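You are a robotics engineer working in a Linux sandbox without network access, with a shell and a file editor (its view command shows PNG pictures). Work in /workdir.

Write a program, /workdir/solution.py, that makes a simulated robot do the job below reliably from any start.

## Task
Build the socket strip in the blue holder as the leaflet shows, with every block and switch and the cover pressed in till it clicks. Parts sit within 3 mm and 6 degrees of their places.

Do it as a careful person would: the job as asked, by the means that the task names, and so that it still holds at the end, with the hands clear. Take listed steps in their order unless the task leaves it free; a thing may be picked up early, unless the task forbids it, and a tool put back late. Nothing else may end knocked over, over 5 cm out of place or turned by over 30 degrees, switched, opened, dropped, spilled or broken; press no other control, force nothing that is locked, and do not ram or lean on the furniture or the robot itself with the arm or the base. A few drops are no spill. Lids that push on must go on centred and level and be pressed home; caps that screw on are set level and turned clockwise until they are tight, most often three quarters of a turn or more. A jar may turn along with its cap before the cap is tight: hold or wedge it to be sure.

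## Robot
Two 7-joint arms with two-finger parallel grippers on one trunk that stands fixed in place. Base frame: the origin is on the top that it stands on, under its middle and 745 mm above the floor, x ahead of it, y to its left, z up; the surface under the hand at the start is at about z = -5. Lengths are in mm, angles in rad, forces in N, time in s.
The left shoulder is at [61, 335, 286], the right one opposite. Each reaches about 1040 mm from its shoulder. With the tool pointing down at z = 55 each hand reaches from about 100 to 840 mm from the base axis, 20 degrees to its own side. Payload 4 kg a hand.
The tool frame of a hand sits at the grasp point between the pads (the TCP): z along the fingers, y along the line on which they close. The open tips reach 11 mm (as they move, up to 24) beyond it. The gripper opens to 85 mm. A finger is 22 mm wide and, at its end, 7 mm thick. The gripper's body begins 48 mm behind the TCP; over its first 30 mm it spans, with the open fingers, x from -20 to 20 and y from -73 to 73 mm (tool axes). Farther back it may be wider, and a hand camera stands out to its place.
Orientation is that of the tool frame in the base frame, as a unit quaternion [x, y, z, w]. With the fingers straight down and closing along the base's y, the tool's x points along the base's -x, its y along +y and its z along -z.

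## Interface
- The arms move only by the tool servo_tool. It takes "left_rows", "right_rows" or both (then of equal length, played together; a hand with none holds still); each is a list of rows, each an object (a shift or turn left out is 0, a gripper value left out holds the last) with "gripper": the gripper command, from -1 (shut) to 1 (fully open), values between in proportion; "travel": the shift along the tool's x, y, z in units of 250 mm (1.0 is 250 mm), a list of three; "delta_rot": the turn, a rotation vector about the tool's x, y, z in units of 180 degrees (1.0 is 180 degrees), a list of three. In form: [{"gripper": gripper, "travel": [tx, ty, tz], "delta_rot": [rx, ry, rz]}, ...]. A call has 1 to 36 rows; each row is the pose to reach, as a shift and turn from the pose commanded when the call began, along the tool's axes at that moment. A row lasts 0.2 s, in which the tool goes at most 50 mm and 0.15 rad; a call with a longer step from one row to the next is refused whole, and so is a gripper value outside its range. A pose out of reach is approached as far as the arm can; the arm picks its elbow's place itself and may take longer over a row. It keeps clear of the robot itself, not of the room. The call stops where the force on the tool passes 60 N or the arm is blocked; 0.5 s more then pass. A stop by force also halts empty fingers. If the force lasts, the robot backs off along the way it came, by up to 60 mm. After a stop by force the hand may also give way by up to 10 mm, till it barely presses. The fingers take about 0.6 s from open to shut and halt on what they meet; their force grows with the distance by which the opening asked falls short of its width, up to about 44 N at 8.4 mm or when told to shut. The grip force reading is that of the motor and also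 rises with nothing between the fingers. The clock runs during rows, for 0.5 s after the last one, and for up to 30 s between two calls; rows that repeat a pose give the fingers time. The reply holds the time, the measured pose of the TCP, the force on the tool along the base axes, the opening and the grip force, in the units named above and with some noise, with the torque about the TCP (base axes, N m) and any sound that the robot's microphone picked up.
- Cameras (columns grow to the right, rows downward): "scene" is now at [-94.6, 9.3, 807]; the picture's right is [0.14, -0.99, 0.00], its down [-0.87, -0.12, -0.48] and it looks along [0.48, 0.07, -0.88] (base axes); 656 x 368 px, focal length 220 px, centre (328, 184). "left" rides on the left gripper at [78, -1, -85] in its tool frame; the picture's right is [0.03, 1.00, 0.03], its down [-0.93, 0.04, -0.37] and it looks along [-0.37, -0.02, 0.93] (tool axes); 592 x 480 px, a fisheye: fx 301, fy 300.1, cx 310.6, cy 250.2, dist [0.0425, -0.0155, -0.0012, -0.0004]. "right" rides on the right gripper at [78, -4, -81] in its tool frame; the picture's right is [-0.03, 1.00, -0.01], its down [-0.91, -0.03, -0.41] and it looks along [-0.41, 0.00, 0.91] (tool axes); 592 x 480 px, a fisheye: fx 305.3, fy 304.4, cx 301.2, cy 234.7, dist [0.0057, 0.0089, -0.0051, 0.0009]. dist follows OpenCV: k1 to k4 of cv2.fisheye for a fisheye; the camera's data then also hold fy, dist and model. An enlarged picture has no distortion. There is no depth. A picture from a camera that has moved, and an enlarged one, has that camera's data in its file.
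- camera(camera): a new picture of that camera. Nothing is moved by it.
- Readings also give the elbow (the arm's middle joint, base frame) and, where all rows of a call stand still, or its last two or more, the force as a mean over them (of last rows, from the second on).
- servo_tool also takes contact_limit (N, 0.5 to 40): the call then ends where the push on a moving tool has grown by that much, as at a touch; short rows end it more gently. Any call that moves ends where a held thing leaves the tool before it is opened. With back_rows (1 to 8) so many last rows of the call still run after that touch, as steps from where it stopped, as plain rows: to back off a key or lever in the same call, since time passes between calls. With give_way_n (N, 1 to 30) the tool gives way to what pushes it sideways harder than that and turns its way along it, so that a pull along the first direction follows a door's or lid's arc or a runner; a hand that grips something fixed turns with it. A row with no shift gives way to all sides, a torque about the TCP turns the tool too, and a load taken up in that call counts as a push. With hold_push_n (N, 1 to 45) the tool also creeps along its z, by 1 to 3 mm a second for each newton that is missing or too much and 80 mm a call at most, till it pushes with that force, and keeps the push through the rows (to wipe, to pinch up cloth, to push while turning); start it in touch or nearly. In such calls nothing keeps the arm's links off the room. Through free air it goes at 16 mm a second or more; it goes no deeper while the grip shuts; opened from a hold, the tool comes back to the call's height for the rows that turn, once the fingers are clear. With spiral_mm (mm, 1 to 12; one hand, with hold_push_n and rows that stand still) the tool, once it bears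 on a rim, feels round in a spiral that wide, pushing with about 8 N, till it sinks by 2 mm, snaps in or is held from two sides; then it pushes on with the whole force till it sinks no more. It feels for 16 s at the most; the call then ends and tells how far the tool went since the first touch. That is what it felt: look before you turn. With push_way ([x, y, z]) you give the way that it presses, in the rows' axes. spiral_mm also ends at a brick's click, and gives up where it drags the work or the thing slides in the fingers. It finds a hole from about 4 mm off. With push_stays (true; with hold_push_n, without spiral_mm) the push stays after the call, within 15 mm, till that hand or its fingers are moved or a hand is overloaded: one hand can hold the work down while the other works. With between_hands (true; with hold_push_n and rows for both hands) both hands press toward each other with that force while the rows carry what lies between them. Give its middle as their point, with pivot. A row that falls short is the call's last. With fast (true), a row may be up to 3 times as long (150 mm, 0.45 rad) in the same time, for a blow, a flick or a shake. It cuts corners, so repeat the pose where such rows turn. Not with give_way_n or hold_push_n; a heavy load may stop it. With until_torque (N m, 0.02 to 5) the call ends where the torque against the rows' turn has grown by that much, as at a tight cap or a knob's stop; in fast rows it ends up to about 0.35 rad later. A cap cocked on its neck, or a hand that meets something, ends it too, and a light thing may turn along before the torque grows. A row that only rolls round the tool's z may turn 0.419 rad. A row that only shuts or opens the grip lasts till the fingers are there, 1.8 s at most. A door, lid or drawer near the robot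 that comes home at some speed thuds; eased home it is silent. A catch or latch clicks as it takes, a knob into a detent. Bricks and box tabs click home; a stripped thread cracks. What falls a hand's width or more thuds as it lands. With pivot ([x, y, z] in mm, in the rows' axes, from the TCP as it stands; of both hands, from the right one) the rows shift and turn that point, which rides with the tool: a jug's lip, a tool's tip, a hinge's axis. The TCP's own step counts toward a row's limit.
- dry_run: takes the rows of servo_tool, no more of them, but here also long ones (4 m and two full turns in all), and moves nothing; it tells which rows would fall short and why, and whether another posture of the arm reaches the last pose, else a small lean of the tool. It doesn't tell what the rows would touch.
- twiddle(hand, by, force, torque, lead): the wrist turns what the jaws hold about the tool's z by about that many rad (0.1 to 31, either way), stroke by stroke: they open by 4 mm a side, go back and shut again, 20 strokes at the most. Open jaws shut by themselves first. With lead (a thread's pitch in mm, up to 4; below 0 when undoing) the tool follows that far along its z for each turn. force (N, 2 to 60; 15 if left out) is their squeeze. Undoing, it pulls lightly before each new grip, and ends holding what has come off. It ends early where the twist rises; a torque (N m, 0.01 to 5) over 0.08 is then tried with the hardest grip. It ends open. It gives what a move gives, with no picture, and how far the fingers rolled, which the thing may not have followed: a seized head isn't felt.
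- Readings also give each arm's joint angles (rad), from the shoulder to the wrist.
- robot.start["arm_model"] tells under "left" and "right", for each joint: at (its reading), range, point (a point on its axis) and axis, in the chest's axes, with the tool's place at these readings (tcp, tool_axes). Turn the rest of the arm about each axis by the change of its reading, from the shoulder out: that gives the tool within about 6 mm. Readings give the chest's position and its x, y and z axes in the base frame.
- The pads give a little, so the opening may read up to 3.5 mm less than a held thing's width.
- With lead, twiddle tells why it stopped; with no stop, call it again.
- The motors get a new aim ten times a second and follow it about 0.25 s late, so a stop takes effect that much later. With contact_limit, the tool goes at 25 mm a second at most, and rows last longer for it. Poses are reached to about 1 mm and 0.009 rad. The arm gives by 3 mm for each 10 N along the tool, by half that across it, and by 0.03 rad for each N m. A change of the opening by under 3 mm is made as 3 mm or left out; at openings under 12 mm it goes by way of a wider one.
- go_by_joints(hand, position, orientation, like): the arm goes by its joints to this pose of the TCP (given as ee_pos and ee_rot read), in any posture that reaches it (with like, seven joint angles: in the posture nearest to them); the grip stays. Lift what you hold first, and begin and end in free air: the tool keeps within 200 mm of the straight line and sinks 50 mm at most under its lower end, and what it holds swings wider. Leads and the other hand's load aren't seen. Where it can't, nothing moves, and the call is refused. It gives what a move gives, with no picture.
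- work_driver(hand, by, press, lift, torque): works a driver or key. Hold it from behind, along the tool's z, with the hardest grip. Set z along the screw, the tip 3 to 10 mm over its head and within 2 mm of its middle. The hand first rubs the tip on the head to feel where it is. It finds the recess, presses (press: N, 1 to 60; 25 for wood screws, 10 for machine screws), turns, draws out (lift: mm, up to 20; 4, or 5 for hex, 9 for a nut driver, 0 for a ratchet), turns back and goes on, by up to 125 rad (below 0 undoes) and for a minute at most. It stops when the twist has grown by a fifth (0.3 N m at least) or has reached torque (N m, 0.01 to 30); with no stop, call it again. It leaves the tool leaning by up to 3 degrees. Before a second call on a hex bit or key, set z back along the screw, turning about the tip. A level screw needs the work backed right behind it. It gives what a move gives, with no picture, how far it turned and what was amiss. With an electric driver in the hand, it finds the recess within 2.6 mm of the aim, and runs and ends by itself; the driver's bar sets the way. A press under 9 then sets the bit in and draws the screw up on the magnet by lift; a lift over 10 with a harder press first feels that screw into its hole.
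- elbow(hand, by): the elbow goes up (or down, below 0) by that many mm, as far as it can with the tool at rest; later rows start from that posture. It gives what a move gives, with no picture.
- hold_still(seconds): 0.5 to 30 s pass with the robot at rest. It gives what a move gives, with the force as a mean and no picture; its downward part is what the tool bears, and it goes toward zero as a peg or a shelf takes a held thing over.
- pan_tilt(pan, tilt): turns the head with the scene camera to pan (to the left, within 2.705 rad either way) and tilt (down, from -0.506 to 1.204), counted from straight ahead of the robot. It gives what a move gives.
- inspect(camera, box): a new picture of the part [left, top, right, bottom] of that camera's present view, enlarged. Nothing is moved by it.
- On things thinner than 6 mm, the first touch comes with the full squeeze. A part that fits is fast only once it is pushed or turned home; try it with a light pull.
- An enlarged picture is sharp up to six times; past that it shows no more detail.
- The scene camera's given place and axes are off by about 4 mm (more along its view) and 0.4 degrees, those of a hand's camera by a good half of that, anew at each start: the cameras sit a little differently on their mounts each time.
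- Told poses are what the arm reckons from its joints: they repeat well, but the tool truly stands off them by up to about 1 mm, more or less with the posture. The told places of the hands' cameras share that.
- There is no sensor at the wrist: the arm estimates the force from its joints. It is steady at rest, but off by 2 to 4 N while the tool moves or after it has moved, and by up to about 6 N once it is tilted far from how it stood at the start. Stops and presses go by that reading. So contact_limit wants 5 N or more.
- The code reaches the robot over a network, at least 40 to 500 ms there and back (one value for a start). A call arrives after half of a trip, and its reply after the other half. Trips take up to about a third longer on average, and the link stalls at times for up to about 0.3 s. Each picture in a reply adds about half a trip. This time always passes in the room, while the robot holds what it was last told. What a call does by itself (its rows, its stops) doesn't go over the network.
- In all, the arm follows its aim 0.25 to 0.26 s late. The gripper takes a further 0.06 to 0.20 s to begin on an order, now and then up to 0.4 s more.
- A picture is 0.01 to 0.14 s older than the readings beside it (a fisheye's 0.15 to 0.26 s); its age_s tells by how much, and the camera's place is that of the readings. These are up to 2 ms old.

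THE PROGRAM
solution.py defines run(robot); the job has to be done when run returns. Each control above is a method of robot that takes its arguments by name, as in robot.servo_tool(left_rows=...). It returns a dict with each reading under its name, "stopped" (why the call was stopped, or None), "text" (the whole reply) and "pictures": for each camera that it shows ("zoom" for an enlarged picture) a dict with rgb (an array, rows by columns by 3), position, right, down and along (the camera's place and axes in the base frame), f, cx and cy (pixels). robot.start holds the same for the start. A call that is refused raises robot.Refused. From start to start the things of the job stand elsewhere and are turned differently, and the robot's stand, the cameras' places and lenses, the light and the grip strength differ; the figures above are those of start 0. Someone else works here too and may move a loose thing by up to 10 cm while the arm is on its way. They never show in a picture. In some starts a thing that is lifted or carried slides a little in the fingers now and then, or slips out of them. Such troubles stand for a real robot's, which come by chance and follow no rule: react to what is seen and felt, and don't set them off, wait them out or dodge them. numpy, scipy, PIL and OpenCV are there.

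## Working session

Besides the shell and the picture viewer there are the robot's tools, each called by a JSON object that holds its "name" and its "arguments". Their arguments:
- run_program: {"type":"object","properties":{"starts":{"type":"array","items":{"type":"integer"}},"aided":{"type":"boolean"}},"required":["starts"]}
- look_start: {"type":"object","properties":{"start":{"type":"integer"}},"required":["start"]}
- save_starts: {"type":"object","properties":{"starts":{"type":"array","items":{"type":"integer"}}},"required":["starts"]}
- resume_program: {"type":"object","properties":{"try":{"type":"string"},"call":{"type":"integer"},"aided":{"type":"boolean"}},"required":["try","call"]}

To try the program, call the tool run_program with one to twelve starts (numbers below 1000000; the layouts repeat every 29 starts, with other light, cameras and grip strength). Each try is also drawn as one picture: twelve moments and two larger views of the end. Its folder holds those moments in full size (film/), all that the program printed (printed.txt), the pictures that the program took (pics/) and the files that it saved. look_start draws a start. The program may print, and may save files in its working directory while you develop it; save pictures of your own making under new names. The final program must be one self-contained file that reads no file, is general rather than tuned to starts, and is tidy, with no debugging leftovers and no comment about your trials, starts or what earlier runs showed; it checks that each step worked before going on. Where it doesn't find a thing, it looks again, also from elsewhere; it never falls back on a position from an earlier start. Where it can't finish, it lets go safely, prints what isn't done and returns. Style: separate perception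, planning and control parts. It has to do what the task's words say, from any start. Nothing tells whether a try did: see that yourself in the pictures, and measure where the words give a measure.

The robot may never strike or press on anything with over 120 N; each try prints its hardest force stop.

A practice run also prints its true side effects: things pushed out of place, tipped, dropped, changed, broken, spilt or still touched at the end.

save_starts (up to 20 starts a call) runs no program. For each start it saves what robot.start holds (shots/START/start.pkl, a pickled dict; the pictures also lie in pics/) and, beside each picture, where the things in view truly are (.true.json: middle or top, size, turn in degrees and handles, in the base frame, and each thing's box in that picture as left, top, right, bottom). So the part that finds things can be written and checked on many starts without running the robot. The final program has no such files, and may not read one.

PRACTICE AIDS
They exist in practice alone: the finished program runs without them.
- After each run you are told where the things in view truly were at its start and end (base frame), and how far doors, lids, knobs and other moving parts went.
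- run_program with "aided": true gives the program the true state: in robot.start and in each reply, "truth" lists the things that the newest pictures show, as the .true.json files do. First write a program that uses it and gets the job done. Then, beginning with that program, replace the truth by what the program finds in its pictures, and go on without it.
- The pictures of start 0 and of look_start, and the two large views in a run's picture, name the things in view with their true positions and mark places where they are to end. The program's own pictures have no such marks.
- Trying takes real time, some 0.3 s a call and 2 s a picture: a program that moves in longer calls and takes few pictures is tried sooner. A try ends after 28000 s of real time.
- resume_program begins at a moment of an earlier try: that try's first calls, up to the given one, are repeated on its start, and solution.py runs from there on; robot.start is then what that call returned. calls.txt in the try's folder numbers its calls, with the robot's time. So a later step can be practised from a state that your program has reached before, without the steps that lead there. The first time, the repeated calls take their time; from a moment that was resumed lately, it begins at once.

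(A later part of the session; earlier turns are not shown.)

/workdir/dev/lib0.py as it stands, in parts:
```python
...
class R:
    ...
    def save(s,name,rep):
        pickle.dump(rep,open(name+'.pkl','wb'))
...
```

{"name": "run_program", "arguments": {"starts": [192,193,194,195,196,197,198,199,200,201,202,203]}}

```text
start 192: the program ran to its end; ended at 1952 s after 1087 calls; force stops 1, the hardest at 60 N; side effects: none; picture: runs/073_start192/film.png
truly, at the start (base frame, mm): brass contact rail middle [363.0, 250.0, 6.0], turned -96.0 degrees; brass contact rail middle [398.0, 247.0, 6.0], turned -96.0 degrees; mains connector middle [337.0, 24.0, 3.0], turned -75.0 degrees; fuse carrier middle [196.0, -74.0, -2.0], turned 27.0 degrees; overload breaker middle [158.0, -193.0, 1.0], turned -90.0 degrees; pilot lamp middle [138.0, -113.0, -2.0], turned -119.0 degrees; red rocker switch middle [449.0, 14.0, 0.0], turned 132.0 degrees; outlet block middle [549.0, 471.0, 9.0], turned -175.0 degrees; yellow rocker switch middle [111.0, 119.0, 0.0], turned 94.0 degrees; outlet block middle [384.0, -25.0, 9.0], turned 157.0 degrees; green rocker switch middle [279.0, -43.0, 0.0], turned -114.0 degrees; outlet block middle [440.0, -82.0, 9.0], turned 91.0 degrees; blue rocker switch middle [93.0, 48.0, 0.0], turned 83.0 degrees; outlet block middle [325.0, -188.0, 9.0], turned -33.0 degrees; charger block middle [167.0, 123.0, 2.0], turned -177.0 degrees; socket strip cover middle [467.0, 252.0, 9.0], turned -91.0 degrees
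truly, at the end (base frame, mm): brass contact rail middle [317.0, 254.0, 10.0], turned -96.0 degrees; brass contact rail middle [272.0, 259.0, 10.0], turned -96.0 degrees; mains connector middle [311.0, 425.0, 18.0], turned -96.0 degrees; red rocker switch middle [303.0, 344.0, 19.0], turned -95.0 degrees; outlet block middle [281.0, 121.0, 18.0], turned 85.0 degrees; yellow rocker switch middle [297.0, 280.0, 19.0], turned 84.0 degrees; outlet block middle [293.0, 249.0, 18.0], turned -96.0 degrees; green rocker switch middle [290.0, 217.0, 20.0], turned 84.0 degrees; outlet block middle [287.0, 185.0, 18.0], turned 84.0 degrees; blue rocker switch middle [284.0, 153.0, 19.0], turned 84.0 degrees; outlet block middle [300.0, 312.0, 18.0], turned 84.0 degrees; charger block middle [277.0, 87.0, 18.0], turned -96.0 degrees; socket strip cover middle [294.0, 256.0, 17.0], turned -96.0 degrees; green banded branch middle [252.0, -474.0, 35.0], turned 132.0 degrees; blue banded branch middle [350.0, -492.0, 35.0], turned 59.0 degrees; red glazed pot middle [237.0, -677.0, 14.0], turned -127.0 degrees
The socket strip is built.

start 193: the program ran to its end; ended at 2283 s after 1179 calls; force stops 0; side effects: none; picture: runs/073_start193/film.png
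truly, at the start (base frame, mm): brass contact rail middle [346.0, 222.0, 9.0], turned -93.0 degrees; brass contact rail middle [381.0, 220.0, 9.0], turned -93.0 degrees; mains connector middle [421.0, -35.0, 6.0], turned 18.0 degrees; fuse carrier middle [355.0, -56.0, 1.0], turned 76.0 degrees; overload breaker middle [334.0, -147.0, 4.0], turned 28.0 degrees; pilot lamp middle [112.0, -98.0, 1.0], turned 97.0 degrees; red rocker switch middle [440.0, -89.0, 3.0], turned -149.0 degrees; outlet block middle [421.0, 471.0, 12.0], turned -41.0 degrees; yellow rocker switch middle [432.0, -160.0, 3.0], turned -160.0 degrees; outlet block middle [99.0, 74.0, 12.0], turned 25.0 degrees; green rocker switch middle [132.0, -269.0, 3.0], turned -131.0 degrees; outlet block middle [554.0, -283.0, 12.0], turned -74.0 degrees; blue rocker switch middle [242.0, -83.0, 3.0], turned -77.0 degrees; outlet block middle [486.0, -298.0, 12.0], turned 97.0 degrees; charger block middle [381.0, -122.0, 5.0], turned -76.0 degrees; socket strip cover middle [448.0, 223.0, 12.0], turned -100.0 degrees
truly, at the end (base frame, mm): brass contact rail middle [299.0, 224.0, 14.0], turned -93.0 degrees; brass contact rail middle [254.0, 226.0, 14.0], turned -93.0 degrees; mains connector middle [287.0, 394.0, 21.0], turned 87.0 degrees; fuse carrier middle [285.0, 372.0, 21.0], turned 87.0 degrees; overload breaker middle [284.0, 352.0, 22.0], turned -93.0 degrees; pilot lamp middle [283.0, 332.0, 21.0], turned -93.0 degrees; red rocker switch middle [282.0, 313.0, 22.0], turned -93.0 degrees; outlet block middle [270.0, 90.0, 21.0], turned -93.0 degrees; yellow rocker switch middle [278.0, 249.0, 22.0], turned 86.0 degrees; outlet block middle [280.0, 281.0, 21.0], turned 87.0 degrees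; green rocker switch middle [275.0, 186.0, 23.0], turned -93.0 degrees; outlet block middle [277.0, 217.0, 21.0], turned -93.0 degrees; blue rocker switch middle [272.0, 122.0, 23.0], turned 87.0 degrees; outlet block middle [273.0, 154.0, 21.0], turned 87.0 degrees; charger block middle [268.0, 55.0, 21.0], turned 87.0 degrees; socket strip cover middle [277.0, 225.0, 20.0], turned -93.0 degrees
The socket strip is built.

start 194: the program ran to its end; ended at 2022 s after 1106 calls; force stops 0; side effects: none; picture: runs/073_start194/film.png
truly, at the start (base frame, mm): brass contact rail middle [307.0, 195.0, 5.0], turned -88.0 degrees; brass contact rail middle [338.0, 196.0, 5.0], turned -88.0 degrees; mains connector middle [553.0, -293.0, 2.0], turned -120.0 degrees; fuse carrier middle [107.0, -185.0, -3.0], turned -59.0 degrees; overload breaker middle [128.0, 82.0, 0.0], turned 25.0 degrees; pilot lamp middle [413.0, -6.0, -3.0], turned -38.0 degrees; red rocker switch middle [347.0, -289.0, -1.0], turned -64.0 degrees; outlet block middle [295.0, 376.0, 7.0], turned 51.0 degrees; yellow rocker switch middle [312.0, -74.0, -1.0], turned -166.0 degrees; outlet block middle [164.0, -62.0, 7.0], turned 180.0 degrees; green rocker switch middle [296.0, -9.0, -1.0], turned 107.0 degrees; outlet block middle [256.0, -177.0, 7.0], turned 74.0 degrees; blue rocker switch middle [402.0, -225.0, -1.0], turned -20.0 degrees; outlet block middle [344.0, -136.0, 7.0], turned 150.0 degrees; charger block middle [149.0, -256.0, 1.0], turned 149.0 degrees; socket strip cover middle [398.0, 207.0, 7.0], turned -94.0 degrees
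truly, at the end (base frame, mm): brass contact rail middle [257.0, 194.0, 8.0], turned -88.0 degrees; brass contact rail middle [216.0, 192.0, 8.0], turned -88.0 degrees; mains connector middle [231.0, 346.0, 15.0], turned -88.0 degrees; fuse carrier middle [231.0, 326.0, 15.0], turned 91.0 degrees; overload breaker middle [232.0, 307.0, 16.0], turned 92.0 degrees; pilot lamp middle [233.0, 289.0, 15.0], turned 92.0 degrees; red rocker switch middle [234.0, 273.0, 16.0], turned -89.0 degrees; outlet block middle [240.0, 71.0, 15.0], turned -88.0 degrees; yellow rocker switch middle [235.0, 215.0, 16.0], turned 92.0 degrees; outlet block middle [234.0, 244.0, 15.0], turned -88.0 degrees; green rocker switch middle [237.0, 158.0, 16.0], turned 92.0 degrees; outlet block middle [236.0, 186.0, 15.0], turned 92.0 degrees; blue rocker switch middle [239.0, 100.0, 16.0], turned -88.0 degrees; outlet block middle [238.0, 129.0, 15.0], turned -88.0 degrees; charger block middle [241.0, 40.0, 15.0], turned -89.0 degrees; socket strip cover middle [236.0, 193.0, 14.0], turned -88.0 degrees
The socket strip is built.

start 195: the program ran to its end; ended at 2185 s after 1194 calls; force stops 0; side effects: none; picture: runs/073_start195/film.png
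truly, at the start (base frame, mm): brass contact rail middle [373.0, 233.0, 7.0], turned -95.0 degrees; brass contact rail middle [405.0, 230.0, 7.0], turned -95.0 degrees; mains connector middle [87.0, 9.0, 4.0], turned -51.0 degrees; fuse carrier middle [289.0, 4.0, -1.0], turned -136.0 degrees; overload breaker middle [208.0, -97.0, 2.0], turned -179.0 degrees; pilot lamp middle [470.0, -270.0, -1.0], turned -30.0 degrees; red rocker switch middle [152.0, 123.0, 1.0], turned 95.0 degrees; outlet block middle [452.0, 412.0, 10.0], turned -23.0 degrees; yellow rocker switch middle [479.0, -147.0, 1.0], turned -84.0 degrees; outlet block middle [397.0, -174.0, 10.0], turned -124.0 degrees; green rocker switch middle [195.0, -162.0, 1.0], turned -132.0 degrees; outlet block middle [108.0, -215.0, 10.0], turned 65.0 degrees; blue rocker switch middle [302.0, -86.0, 1.0], turned 106.0 degrees; outlet block middle [218.0, 141.0, 10.0], turned -29.0 degrees; charger block middle [372.0, -79.0, 3.0], turned 90.0 degrees; socket strip cover middle [458.0, 151.0, 9.0], turned -93.0 degrees
truly, at the end (base frame, mm): brass contact rail middle [323.0, 238.0, 11.0], turned -95.0 degrees; brass contact rail middle [280.0, 241.0, 11.0], turned -95.0 degrees; mains connector middle [316.0, 397.0, 18.0], turned 84.0 degrees; fuse carrier middle [314.0, 376.0, 18.0], turned 85.0 degrees; overload breaker middle [313.0, 357.0, 19.0], turned -95.0 degrees; pilot lamp middle [311.0, 338.0, 18.0], turned 85.0 degrees; red rocker switch middle [309.0, 321.0, 19.0], turned -95.0 degrees; outlet block middle [291.0, 113.0, 18.0], turned -95.0 degrees; yellow rocker switch middle [304.0, 262.0, 19.0], turned 85.0 degrees; outlet block middle [307.0, 292.0, 18.0], turned 85.0 degrees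; green rocker switch middle [298.0, 202.0, 20.0], turned 85.0 degrees; outlet block middle [296.0, 173.0, 18.0], turned 85.0 degrees; blue rocker switch middle [293.0, 143.0, 19.0], turned 84.0 degrees; outlet block middle [301.0, 232.0, 18.0], turned 85.0 degrees; charger block middle [288.0, 81.0, 18.0], turned 85.0 degrees; socket strip cover middle [302.0, 239.0, 17.0], turned -95.0 degrees
The socket strip is built.

start 196: the program ran to its end; ended at 1708 s after 1044 calls; force stops 0; side effects: none; picture: runs/073_start196/film.png
truly, at the start (base frame, mm): brass contact rail middle [295.0, 280.0, 7.0], turned -91.0 degrees; brass contact rail middle [330.0, 279.0, 7.0], turned -91.0 degrees; mains connector middle [405.0, 4.0, 4.0], turned -147.0 degrees; fuse carrier middle [122.0, 114.0, -1.0], turned 160.0 degrees; overload breaker middle [370.0, 57.0, 2.0], turned 139.0 degrees; pilot lamp middle [230.0, -180.0, -1.0], turned 91.0 degrees; red rocker switch middle [175.0, -86.0, 0.0], turned -129.0 degrees; outlet block middle [373.0, 508.0, 10.0], turned -57.0 degrees; yellow rocker switch middle [313.0, -23.0, 0.0], turned -125.0 degrees; outlet block middle [117.0, -17.0, 10.0], turned 144.0 degrees; green rocker switch middle [298.0, -80.0, 0.0], turned 114.0 degrees; outlet block middle [252.0, -21.0, 10.0], turned 168.0 degrees; blue rocker switch middle [452.0, -173.0, 0.0], turned -162.0 degrees; outlet block middle [310.0, 83.0, 10.0], turned 76.0 degrees; charger block middle [403.0, -90.0, 3.0], turned 85.0 degrees; socket strip cover middle [413.0, 278.0, 9.0], turned -98.0 degrees
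truly, at the end (base frame, mm): brass contact rail middle [248.0, 281.0, 11.0], turned -91.0 degrees; brass contact rail middle [203.0, 281.0, 11.0], turned -91.0 degrees; mains connector middle [229.0, 448.0, 18.0], turned 89.0 degrees; fuse carrier middle [228.0, 426.0, 18.0], turned -91.0 degrees; overload breaker middle [228.0, 406.0, 20.0], turned -92.0 degrees; pilot lamp middle [227.0, 386.0, 18.0], turned -91.0 degrees; red rocker switch middle [227.0, 368.0, 20.0], turned 89.0 degrees; outlet block middle [222.0, 147.0, 18.0], turned -92.0 degrees; yellow rocker switch middle [226.0, 305.0, 20.0], turned -91.0 degrees; outlet block middle [225.0, 274.0, 19.0], turned 89.0 degrees; green rocker switch middle [224.0, 242.0, 20.0], turned -92.0 degrees; outlet block middle [224.0, 210.0, 18.0], turned 89.0 degrees; blue rocker switch middle [223.0, 179.0, 20.0], turned -92.0 degrees; outlet block middle [226.0, 336.0, 18.0], turned 89.0 degrees; charger block middle [222.0, 113.0, 18.0], turned 89.0 degrees; socket strip cover middle [225.0, 281.0, 18.0], turned -91.0 degrees
The socket strip is built.

start 197: the program ran to its end; ended at 2120 s after 1097 calls; force stops 0; side effects: none; picture: runs/073_start197/film.png
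truly, at the start (base frame, mm): brass contact rail middle [338.0, 142.0, 14.0], turned -90.0 degrees; brass contact rail middle [373.0, 142.0, 14.0], turned -90.0 degrees; mains connector middle [144.0, 360.0, 11.0], turned -174.0 degrees; fuse carrier middle [298.0, -251.0, 6.0], turned -177.0 degrees; overload breaker middle [336.0, -170.0, 9.0], turned -125.0 degrees; pilot lamp middle [183.0, -8.0, 6.0], turned -86.0 degrees; red rocker switch middle [518.0, 153.0, 8.0], turned 108.0 degrees; outlet block middle [479.0, -229.0, 17.0], turned -132.0 degrees; yellow rocker switch middle [511.0, -42.0, 8.0], turned 50.0 degrees; outlet block middle [398.0, -131.0, 17.0], turned -30.0 degrees; green rocker switch middle [323.0, -86.0, 8.0], turned -130.0 degrees; outlet block middle [178.0, -143.0, 17.0], turned -116.0 degrees; blue rocker switch middle [457.0, -303.0, 8.0], turned 70.0 degrees; outlet block middle [386.0, -280.0, 17.0], turned 67.0 degrees; charger block middle [237.0, -335.0, 10.0], turned -66.0 degrees; socket strip cover middle [430.0, 109.0, 17.0], turned -90.0 degrees
truly, at the end (base frame, mm): brass contact rail middle [292.0, 142.0, 18.0], turned -90.0 degrees; brass contact rail middle [246.0, 143.0, 18.0], turned -90.0 degrees; mains connector middle [269.0, 312.0, 25.0], turned 90.0 degrees; fuse carrier middle [269.0, 290.0, 26.0], turned -90.0 degrees; overload breaker middle [269.0, 269.0, 27.0], turned 90.0 degrees; pilot lamp middle [269.0, 249.0, 25.0], turned 0.0 degrees; red rocker switch middle [269.0, 231.0, 27.0], turned -90.0 degrees; outlet block middle [269.0, 135.0, 26.0], turned -90.0 degrees; yellow rocker switch middle [269.0, 167.0, 27.0], turned -90.0 degrees; outlet block middle [269.0, 199.0, 25.0], turned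 -90.0 degrees; green rocker switch middle [269.0, 103.0, 27.0], turned 90.0 degrees; outlet block middle [269.0, 71.0, 25.0], turned -90.0 degrees; blue rocker switch middle [269.0, 39.0, 27.0], turned 90.0 degrees; outlet block middle [269.0, 7.0, 25.0], turned 90.0 degrees; charger block middle [269.0, -27.0, 26.0], turned -90.0 degrees; socket strip cover middle [269.0, 143.0, 25.0], turned -90.0 degrees
The socket strip is built.

start 198: the program ran to its end; ended at 1747 s after 1055 calls; force stops 0; side effects: none; picture: runs/073_start198/film.png
truly, at the start (base frame, mm): brass contact rail middle [303.0, 228.0, 9.0], turned -83.0 degrees; brass contact rail middle [338.0, 232.0, 9.0], turned -83.0 degrees; mains connector middle [387.0, -50.0, 6.0], turned 24.0 degrees; fuse carrier middle [230.0, -44.0, 0.0], turned -65.0 degrees; overload breaker middle [405.0, -258.0, 4.0], turned -139.0 degrees; pilot lamp middle [595.0, -198.0, 0.0], turned -47.0 degrees; red rocker switch middle [416.0, 22.0, 2.0], turned -56.0 degrees; outlet block middle [475.0, 412.0, 12.0], turned -49.0 degrees; yellow rocker switch middle [173.0, -38.0, 2.0], turned 19.0 degrees; outlet block middle [162.0, -100.0, 12.0], turned -36.0 degrees; green rocker switch middle [387.0, -124.0, 2.0], turned 107.0 degrees; outlet block middle [169.0, 27.0, 12.0], turned 72.0 degrees; blue rocker switch middle [175.0, -212.0, 2.0], turned -38.0 degrees; outlet block middle [259.0, -136.0, 12.0], turned 96.0 degrees; charger block middle [279.0, -32.0, 5.0], turned -12.0 degrees; socket strip cover middle [388.0, 266.0, 11.0], turned -82.0 degrees
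truly, at the end (base frame, mm): brass contact rail middle [212.0, 217.0, 13.0], turned -83.0 degrees; brass contact rail middle [257.0, 222.0, 13.0], turned -83.0 degrees; mains connector middle [215.0, 387.0, 20.0], turned 96.0 degrees; fuse carrier middle [218.0, 365.0, 20.0], turned 97.0 degrees; overload breaker middle [220.0, 345.0, 22.0], turned 97.0 degrees; pilot lamp middle [222.0, 325.0, 20.0], turned 97.0 degrees; red rocker switch middle [224.0, 307.0, 21.0], turned 96.0 degrees; outlet block middle [250.0, 85.0, 20.0], turned -83.0 degrees; yellow rocker switch middle [231.0, 243.0, 22.0], turned 96.0 degrees; outlet block middle [235.0, 212.0, 20.0], turned -83.0 degrees; green rocker switch middle [239.0, 180.0, 22.0], turned -83.0 degrees; outlet block middle [228.0, 275.0, 20.0], turned 97.0 degrees; blue rocker switch middle [246.0, 116.0, 22.0], turned -84.0 degrees; outlet block middle [243.0, 148.0, 20.0], turned 97.0 degrees; charger block middle [254.0, 50.0, 21.0], turned -84.0 degrees; socket strip cover middle [234.0, 219.0, 19.0], turned -83.0 degrees
The socket strip is built.

start 199: the program ran to its end; ended at 2088 s after 1070 calls; force stops 0; side effects: none; picture: runs/073_start199/film.png
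truly, at the start (base frame, mm): brass contact rail middle [361.0, 367.0, 8.0], turned -93.0 degrees; brass contact rail middle [393.0, 366.0, 8.0], turned -93.0 degrees; mains connector middle [225.0, 613.0, 5.0], turned -33.0 degrees; fuse carrier middle [100.0, 15.0, 0.0], turned 9.0 degrees; overload breaker middle [93.0, -59.0, 3.0], turned -167.0 degrees; pilot lamp middle [229.0, -66.0, 0.0], turned -16.0 degrees; red rocker switch middle [327.0, -114.0, 1.0], turned -153.0 degrees; outlet block middle [146.0, 244.0, 10.0], turned 39.0 degrees; yellow rocker switch middle [358.0, 181.0, 1.0], turned 7.0 degrees; outlet block middle [312.0, 29.0, 10.0], turned -25.0 degrees; green rocker switch middle [329.0, 90.0, 1.0], turned 102.0 degrees; outlet block middle [421.0, 119.0, 10.0], turned 132.0 degrees; blue rocker switch middle [489.0, 50.0, 1.0], turned 175.0 degrees; outlet block middle [268.0, 89.0, 10.0], turned -81.0 degrees; charger block middle [502.0, 113.0, 4.0], turned -60.0 degrees; socket strip cover middle [465.0, 369.0, 10.0], turned -85.0 degrees
truly, at the end (base frame, mm): brass contact rail middle [311.0, 370.0, 11.0], turned -93.0 degrees; brass contact rail middle [269.0, 372.0, 11.0], turned -93.0 degrees; mains connector middle [297.0, 527.0, 18.0], turned -93.0 degrees; fuse carrier middle [296.0, 507.0, 18.0], turned 87.0 degrees; pilot lamp middle [294.0, 469.0, 19.0], turned -93.0 degrees; red rocker switch middle [293.0, 452.0, 20.0], turned 87.0 degrees; outlet block middle [287.0, 305.0, 19.0], turned 88.0 degrees; yellow rocker switch middle [291.0, 393.0, 19.0], turned -92.0 degrees; outlet block middle [284.0, 246.0, 18.0], turned -93.0 degrees; green rocker switch middle [288.0, 334.0, 19.0], turned -93.0 degrees; outlet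 block middle [292.0, 423.0, 18.0], turned -92.0 degrees; blue rocker switch middle [286.0, 275.0, 19.0], turned 87.0 degrees; outlet block middle [290.0, 364.0, 18.0], turned -93.0 degrees; charger block middle [283.0, 214.0, 18.0], turned 87.0 degrees; socket strip cover middle [290.0, 371.0, 18.0], turned -93.0 degrees; red glazed pot middle [238.0, -511.0, 17.0], turned -112.0 degrees
The socket strip is built.

start 200: the program ran to its end; ended at 1828 s after 1012 calls; force stops 0; side effects: none; picture: runs/073_start200/film.png
truly, at the start (base frame, mm): brass contact rail middle [343.0, 265.0, 5.0], turned -92.0 degrees; brass contact rail middle [375.0, 263.0, 5.0], turned -92.0 degrees; mains connector middle [270.0, -23.0, 2.0], turned -170.0 degrees; fuse carrier middle [47.0, 178.0, -3.0], turned -81.0 degrees; overload breaker middle [137.0, -34.0, 0.0], turned 114.0 degrees; pilot lamp middle [427.0, 6.0, -3.0], turned -165.0 degrees; red rocker switch middle [377.0, 37.0, -1.0], turned 105.0 degrees; outlet block middle [380.0, 454.0, 8.0], turned 44.0 degrees; yellow rocker switch middle [276.0, -110.0, -1.0], turned -124.0 degrees; outlet block middle [187.0, -107.0, 8.0], turned 161.0 degrees; green rocker switch middle [363.0, -191.0, -1.0], turned -66.0 degrees; outlet block middle [131.0, 60.0, 8.0], turned 99.0 degrees; blue rocker switch middle [311.0, -155.0, -1.0], turned 109.0 degrees; outlet block middle [110.0, -146.0, 8.0], turned -171.0 degrees; charger block middle [459.0, -80.0, 1.0], turned -2.0 degrees; socket strip cover middle [470.0, 245.0, 7.0], turned -91.0 degrees
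truly, at the end (base frame, mm): brass contact rail middle [293.0, 266.0, 9.0], turned -92.0 degrees; brass contact rail middle [251.0, 268.0, 9.0], turned -92.0 degrees; mains connector middle [279.0, 424.0, 16.0], turned 87.0 degrees; fuse carrier middle [278.0, 403.0, 16.0], turned 88.0 degrees; overload breaker middle [277.0, 385.0, 17.0], turned -93.0 degrees; pilot lamp middle [276.0, 366.0, 16.0], turned -92.0 degrees; red rocker switch middle [276.0, 349.0, 17.0], turned 88.0 degrees; outlet block middle [267.0, 142.0, 16.0], turned -93.0 degrees; yellow rocker switch middle [273.0, 289.0, 18.0], turned -92.0 degrees; outlet block middle [274.0, 319.0, 16.0], turned -92.0 degrees; green rocker switch middle [271.0, 230.0, 17.0], turned -92.0 degrees; outlet block middle [272.0, 260.0, 16.0], turned 88.0 degrees; blue rocker switch middle [268.0, 171.0, 17.0], turned -92.0 degrees; outlet block middle [269.0, 201.0, 16.0], turned -92.0 degrees; charger block middle [266.0, 110.0, 16.0], turned 88.0 degrees; socket strip cover middle [272.0, 267.0, 15.0], turned -92.0 degrees
The socket strip is built.

start 201: the program ran to its end; ended at 1948 s after 1046 calls; force stops 0; side effects: none; picture: runs/073_start201/film.png
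truly, at the start (base frame, mm): brass contact rail middle [347.0, 143.0, 12.0], turned -94.0 degrees; brass contact rail middle [382.0, 141.0, 12.0], turned -94.0 degrees; mains connector middle [336.0, -180.0, 9.0], turned -128.0 degrees; fuse carrier middle [300.0, -287.0, 4.0], turned 85.0 degrees; overload breaker middle [369.0, -38.0, 7.0], turned -101.0 degrees; pilot lamp middle [439.0, -61.0, 4.0], turned -124.0 degrees; red rocker switch middle [250.0, -326.0, 6.0], turned 66.0 degrees; outlet block middle [365.0, 386.0, 15.0], turned 64.0 degrees; yellow rocker switch middle [92.0, -24.0, 6.0], turned -12.0 degrees; outlet block middle [590.0, -273.0, 15.0], turned -143.0 degrees; green rocker switch middle [288.0, -128.0, 6.0], turned -8.0 degrees; outlet block middle [112.0, -167.0, 15.0], turned -63.0 degrees; blue rocker switch middle [209.0, -285.0, 6.0], turned -18.0 degrees; outlet block middle [389.0, -281.0, 15.0], turned 61.0 degrees; charger block middle [410.0, -125.0, 8.0], turned -142.0 degrees; socket strip cover middle [437.0, 169.0, 15.0], turned -94.0 degrees
truly, at the end (base frame, mm): brass contact rail middle [301.0, 148.0, 17.0], turned -94.0 degrees; brass contact rail middle [256.0, 151.0, 17.0], turned -94.0 degrees; mains connector middle [291.0, 318.0, 24.0], turned 86.0 degrees; fuse carrier middle [289.0, 295.0, 24.0], turned -94.0 degrees; overload breaker middle [287.0, 275.0, 25.0], turned 86.0 degrees; pilot lamp middle [286.0, 255.0, 24.0], turned -94.0 degrees; red rocker switch middle [285.0, 237.0, 25.0], turned -94.0 degrees; outlet block middle [278.0, 141.0, 24.0], turned 86.0 degrees; yellow rocker switch middle [280.0, 173.0, 25.0], turned -94.0 degrees; outlet block middle [268.0, 14.0, 24.0], turned -95.0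 degrees; green rocker switch middle [275.0, 109.0, 25.0], turned -94.0 degrees; outlet block middle [282.0, 205.0, 24.0], turned -94.0 degrees; blue rocker switch middle [271.0, 46.0, 25.0], turned -94.0 degrees; outlet block middle [273.0, 77.0, 24.0], turned 85.0 degrees; charger block middle [266.0, -21.0, 24.0], turned 86.0 degrees; socket strip cover middle [278.0, 149.0, 23.0], turned -94.0 degrees
The socket strip is built.

start 202: the program ran to its end; ended at 1794 s after 1013 calls; force stops 0; side effects: none; picture: runs/073_start202/film.png
truly, at the start (base frame, mm): brass contact rail middle [260.0, 435.0, 6.0], turned -84.0 degrees; brass contact rail middle [292.0, 439.0, 6.0], turned -84.0 degrees; mains connector middle [261.0, 624.0, 3.0], turned -78.0 degrees; fuse carrier middle [160.0, 209.0, -1.0], turned -42.0 degrees; overload breaker middle [255.0, 124.0, 2.0], turned 20.0 degrees; pilot lamp middle [210.0, 104.0, -1.0], turned -56.0 degrees; red rocker switch middle [48.0, 130.0, 0.0], turned 82.0 degrees; outlet block middle [204.0, 47.0, 9.0], turned -149.0 degrees; yellow rocker switch middle [445.0, 53.0, 0.0], turned -151.0 degrees; outlet block middle [403.0, 198.0, 9.0], turned 111.0 degrees; green rocker switch middle [381.0, 104.0, 0.0], turned 8.0 degrees; outlet block middle [431.0, -46.0, 9.0], turned -58.0 degrees; blue rocker switch middle [102.0, -2.0, 0.0], turned 53.0 degrees; outlet block middle [301.0, 183.0, 9.0], turned 6.0 degrees; charger block middle [226.0, 161.0, 3.0], turned -171.0 degrees; socket strip cover middle [359.0, 451.0, 9.0], turned -81.0 degrees
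truly, at the end (base frame, mm): brass contact rail middle [210.0, 430.0, 10.0], turned -84.0 degrees; brass contact rail middle [168.0, 426.0, 10.0], turned -84.0 degrees; mains connector middle [173.0, 584.0, 17.0], turned -84.0 degrees; fuse carrier middle [175.0, 564.0, 17.0], turned -84.0 degrees; overload breaker middle [177.0, 545.0, 18.0], turned -84.0 degrees; outlet block middle [196.0, 363.0, 17.0], turned -83.0 degrees; yellow rocker switch middle [187.0, 451.0, 18.0], turned -84.0 degrees; outlet block middle [202.0, 304.0, 17.0], turned -84.0 degrees; green rocker switch middle [193.0, 392.0, 18.0], turned -84.0 degrees; outlet block middle [184.0, 480.0, 17.0], turned -84.0 degrees; outlet block middle [190.0, 421.0, 17.0], turned 96.0 degrees; charger block middle [205.0, 272.0, 17.0], turned -84.0 degrees; socket strip cover middle [189.0, 429.0, 16.0], turned -84.0 degrees; red glazed pot middle [317.0, -530.0, 16.0], turned -133.0 degrees; socket strip base middle [189.0, 429.0, 3.0], turned -84.0 degrees; green banded branch middle [299.0, -293.0, 32.0], turned 144.0 degrees
The socket strip is built.

start 203: the program ran to its end; ended at 1763 s after 980 calls; force stops 0; side effects: none; picture: runs/073_start203/film.png
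truly, at the start (base frame, mm): brass contact rail middle [342.0, 380.0, 8.0], turned -92.0 degrees; brass contact rail middle [374.0, 379.0, 8.0], turned -92.0 degrees; mains connector middle [399.0, 567.0, 5.0], turned -165.0 degrees; fuse carrier middle [393.0, 150.0, 0.0], turned -99.0 degrees; overload breaker middle [470.0, 101.0, 3.0], turned -153.0 degrees; pilot lamp middle [485.0, -109.0, 0.0], turned -103.0 degrees; red rocker switch middle [334.0, 207.0, 2.0], turned -47.0 degrees; outlet block middle [68.0, 111.0, 11.0], turned -10.0 degrees; yellow rocker switch middle [379.0, -64.0, 2.0], turned -51.0 degrees; outlet block middle [148.0, -165.0, 11.0], turned -98.0 degrees; green rocker switch middle [400.0, -137.0, 2.0], turned 53.0 degrees; outlet block middle [133.0, 141.0, 11.0], turned -52.0 degrees; blue rocker switch middle [465.0, 8.0, 2.0], turned 140.0 degrees; outlet block middle [225.0, -19.0, 11.0], turned -11.0 degrees; charger block middle [222.0, 77.0, 4.0], turned 39.0 degrees; socket strip cover middle [460.0, 321.0, 10.0], turned -88.0 degrees
truly, at the end (base frame, mm): brass contact rail middle [293.0, 382.0, 12.0], turned -92.0 degrees; brass contact rail middle [251.0, 383.0, 12.0], turned 88.0 degrees; mains connector middle [278.0, 537.0, 18.0], turned -93.0 degrees; fuse carrier middle [277.0, 516.0, 18.0], turned -92.0 degrees; overload breaker middle [276.0, 498.0, 20.0], turned -92.0 degrees; pilot lamp middle [276.0, 480.0, 18.0], turned 88.0 degrees; red rocker switch middle [275.0, 463.0, 20.0], turned 88.0 degrees; outlet block middle [269.0, 317.0, 18.0], turned -93.0 degrees; yellow rocker switch middle [273.0, 405.0, 19.0], turned 88.0 degrees; outlet block middle [267.0, 259.0, 18.0], turned -92.0 degrees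; green rocker switch middle [270.0, 346.0, 20.0], turned 88.0 degrees; outlet block middle [274.0, 434.0, 18.0], turned 87.0 degrees; blue rocker switch middle [268.0, 288.0, 19.0], turned -92.0 degrees; outlet block middle [272.0, 375.0, 18.0], turned 88.0 degrees; charger block middle [266.0, 227.0, 18.0], turned 88.0 degrees; socket strip cover middle [272.0, 382.0, 18.0], turned -92.0 degrees
The socket strip is built.
```

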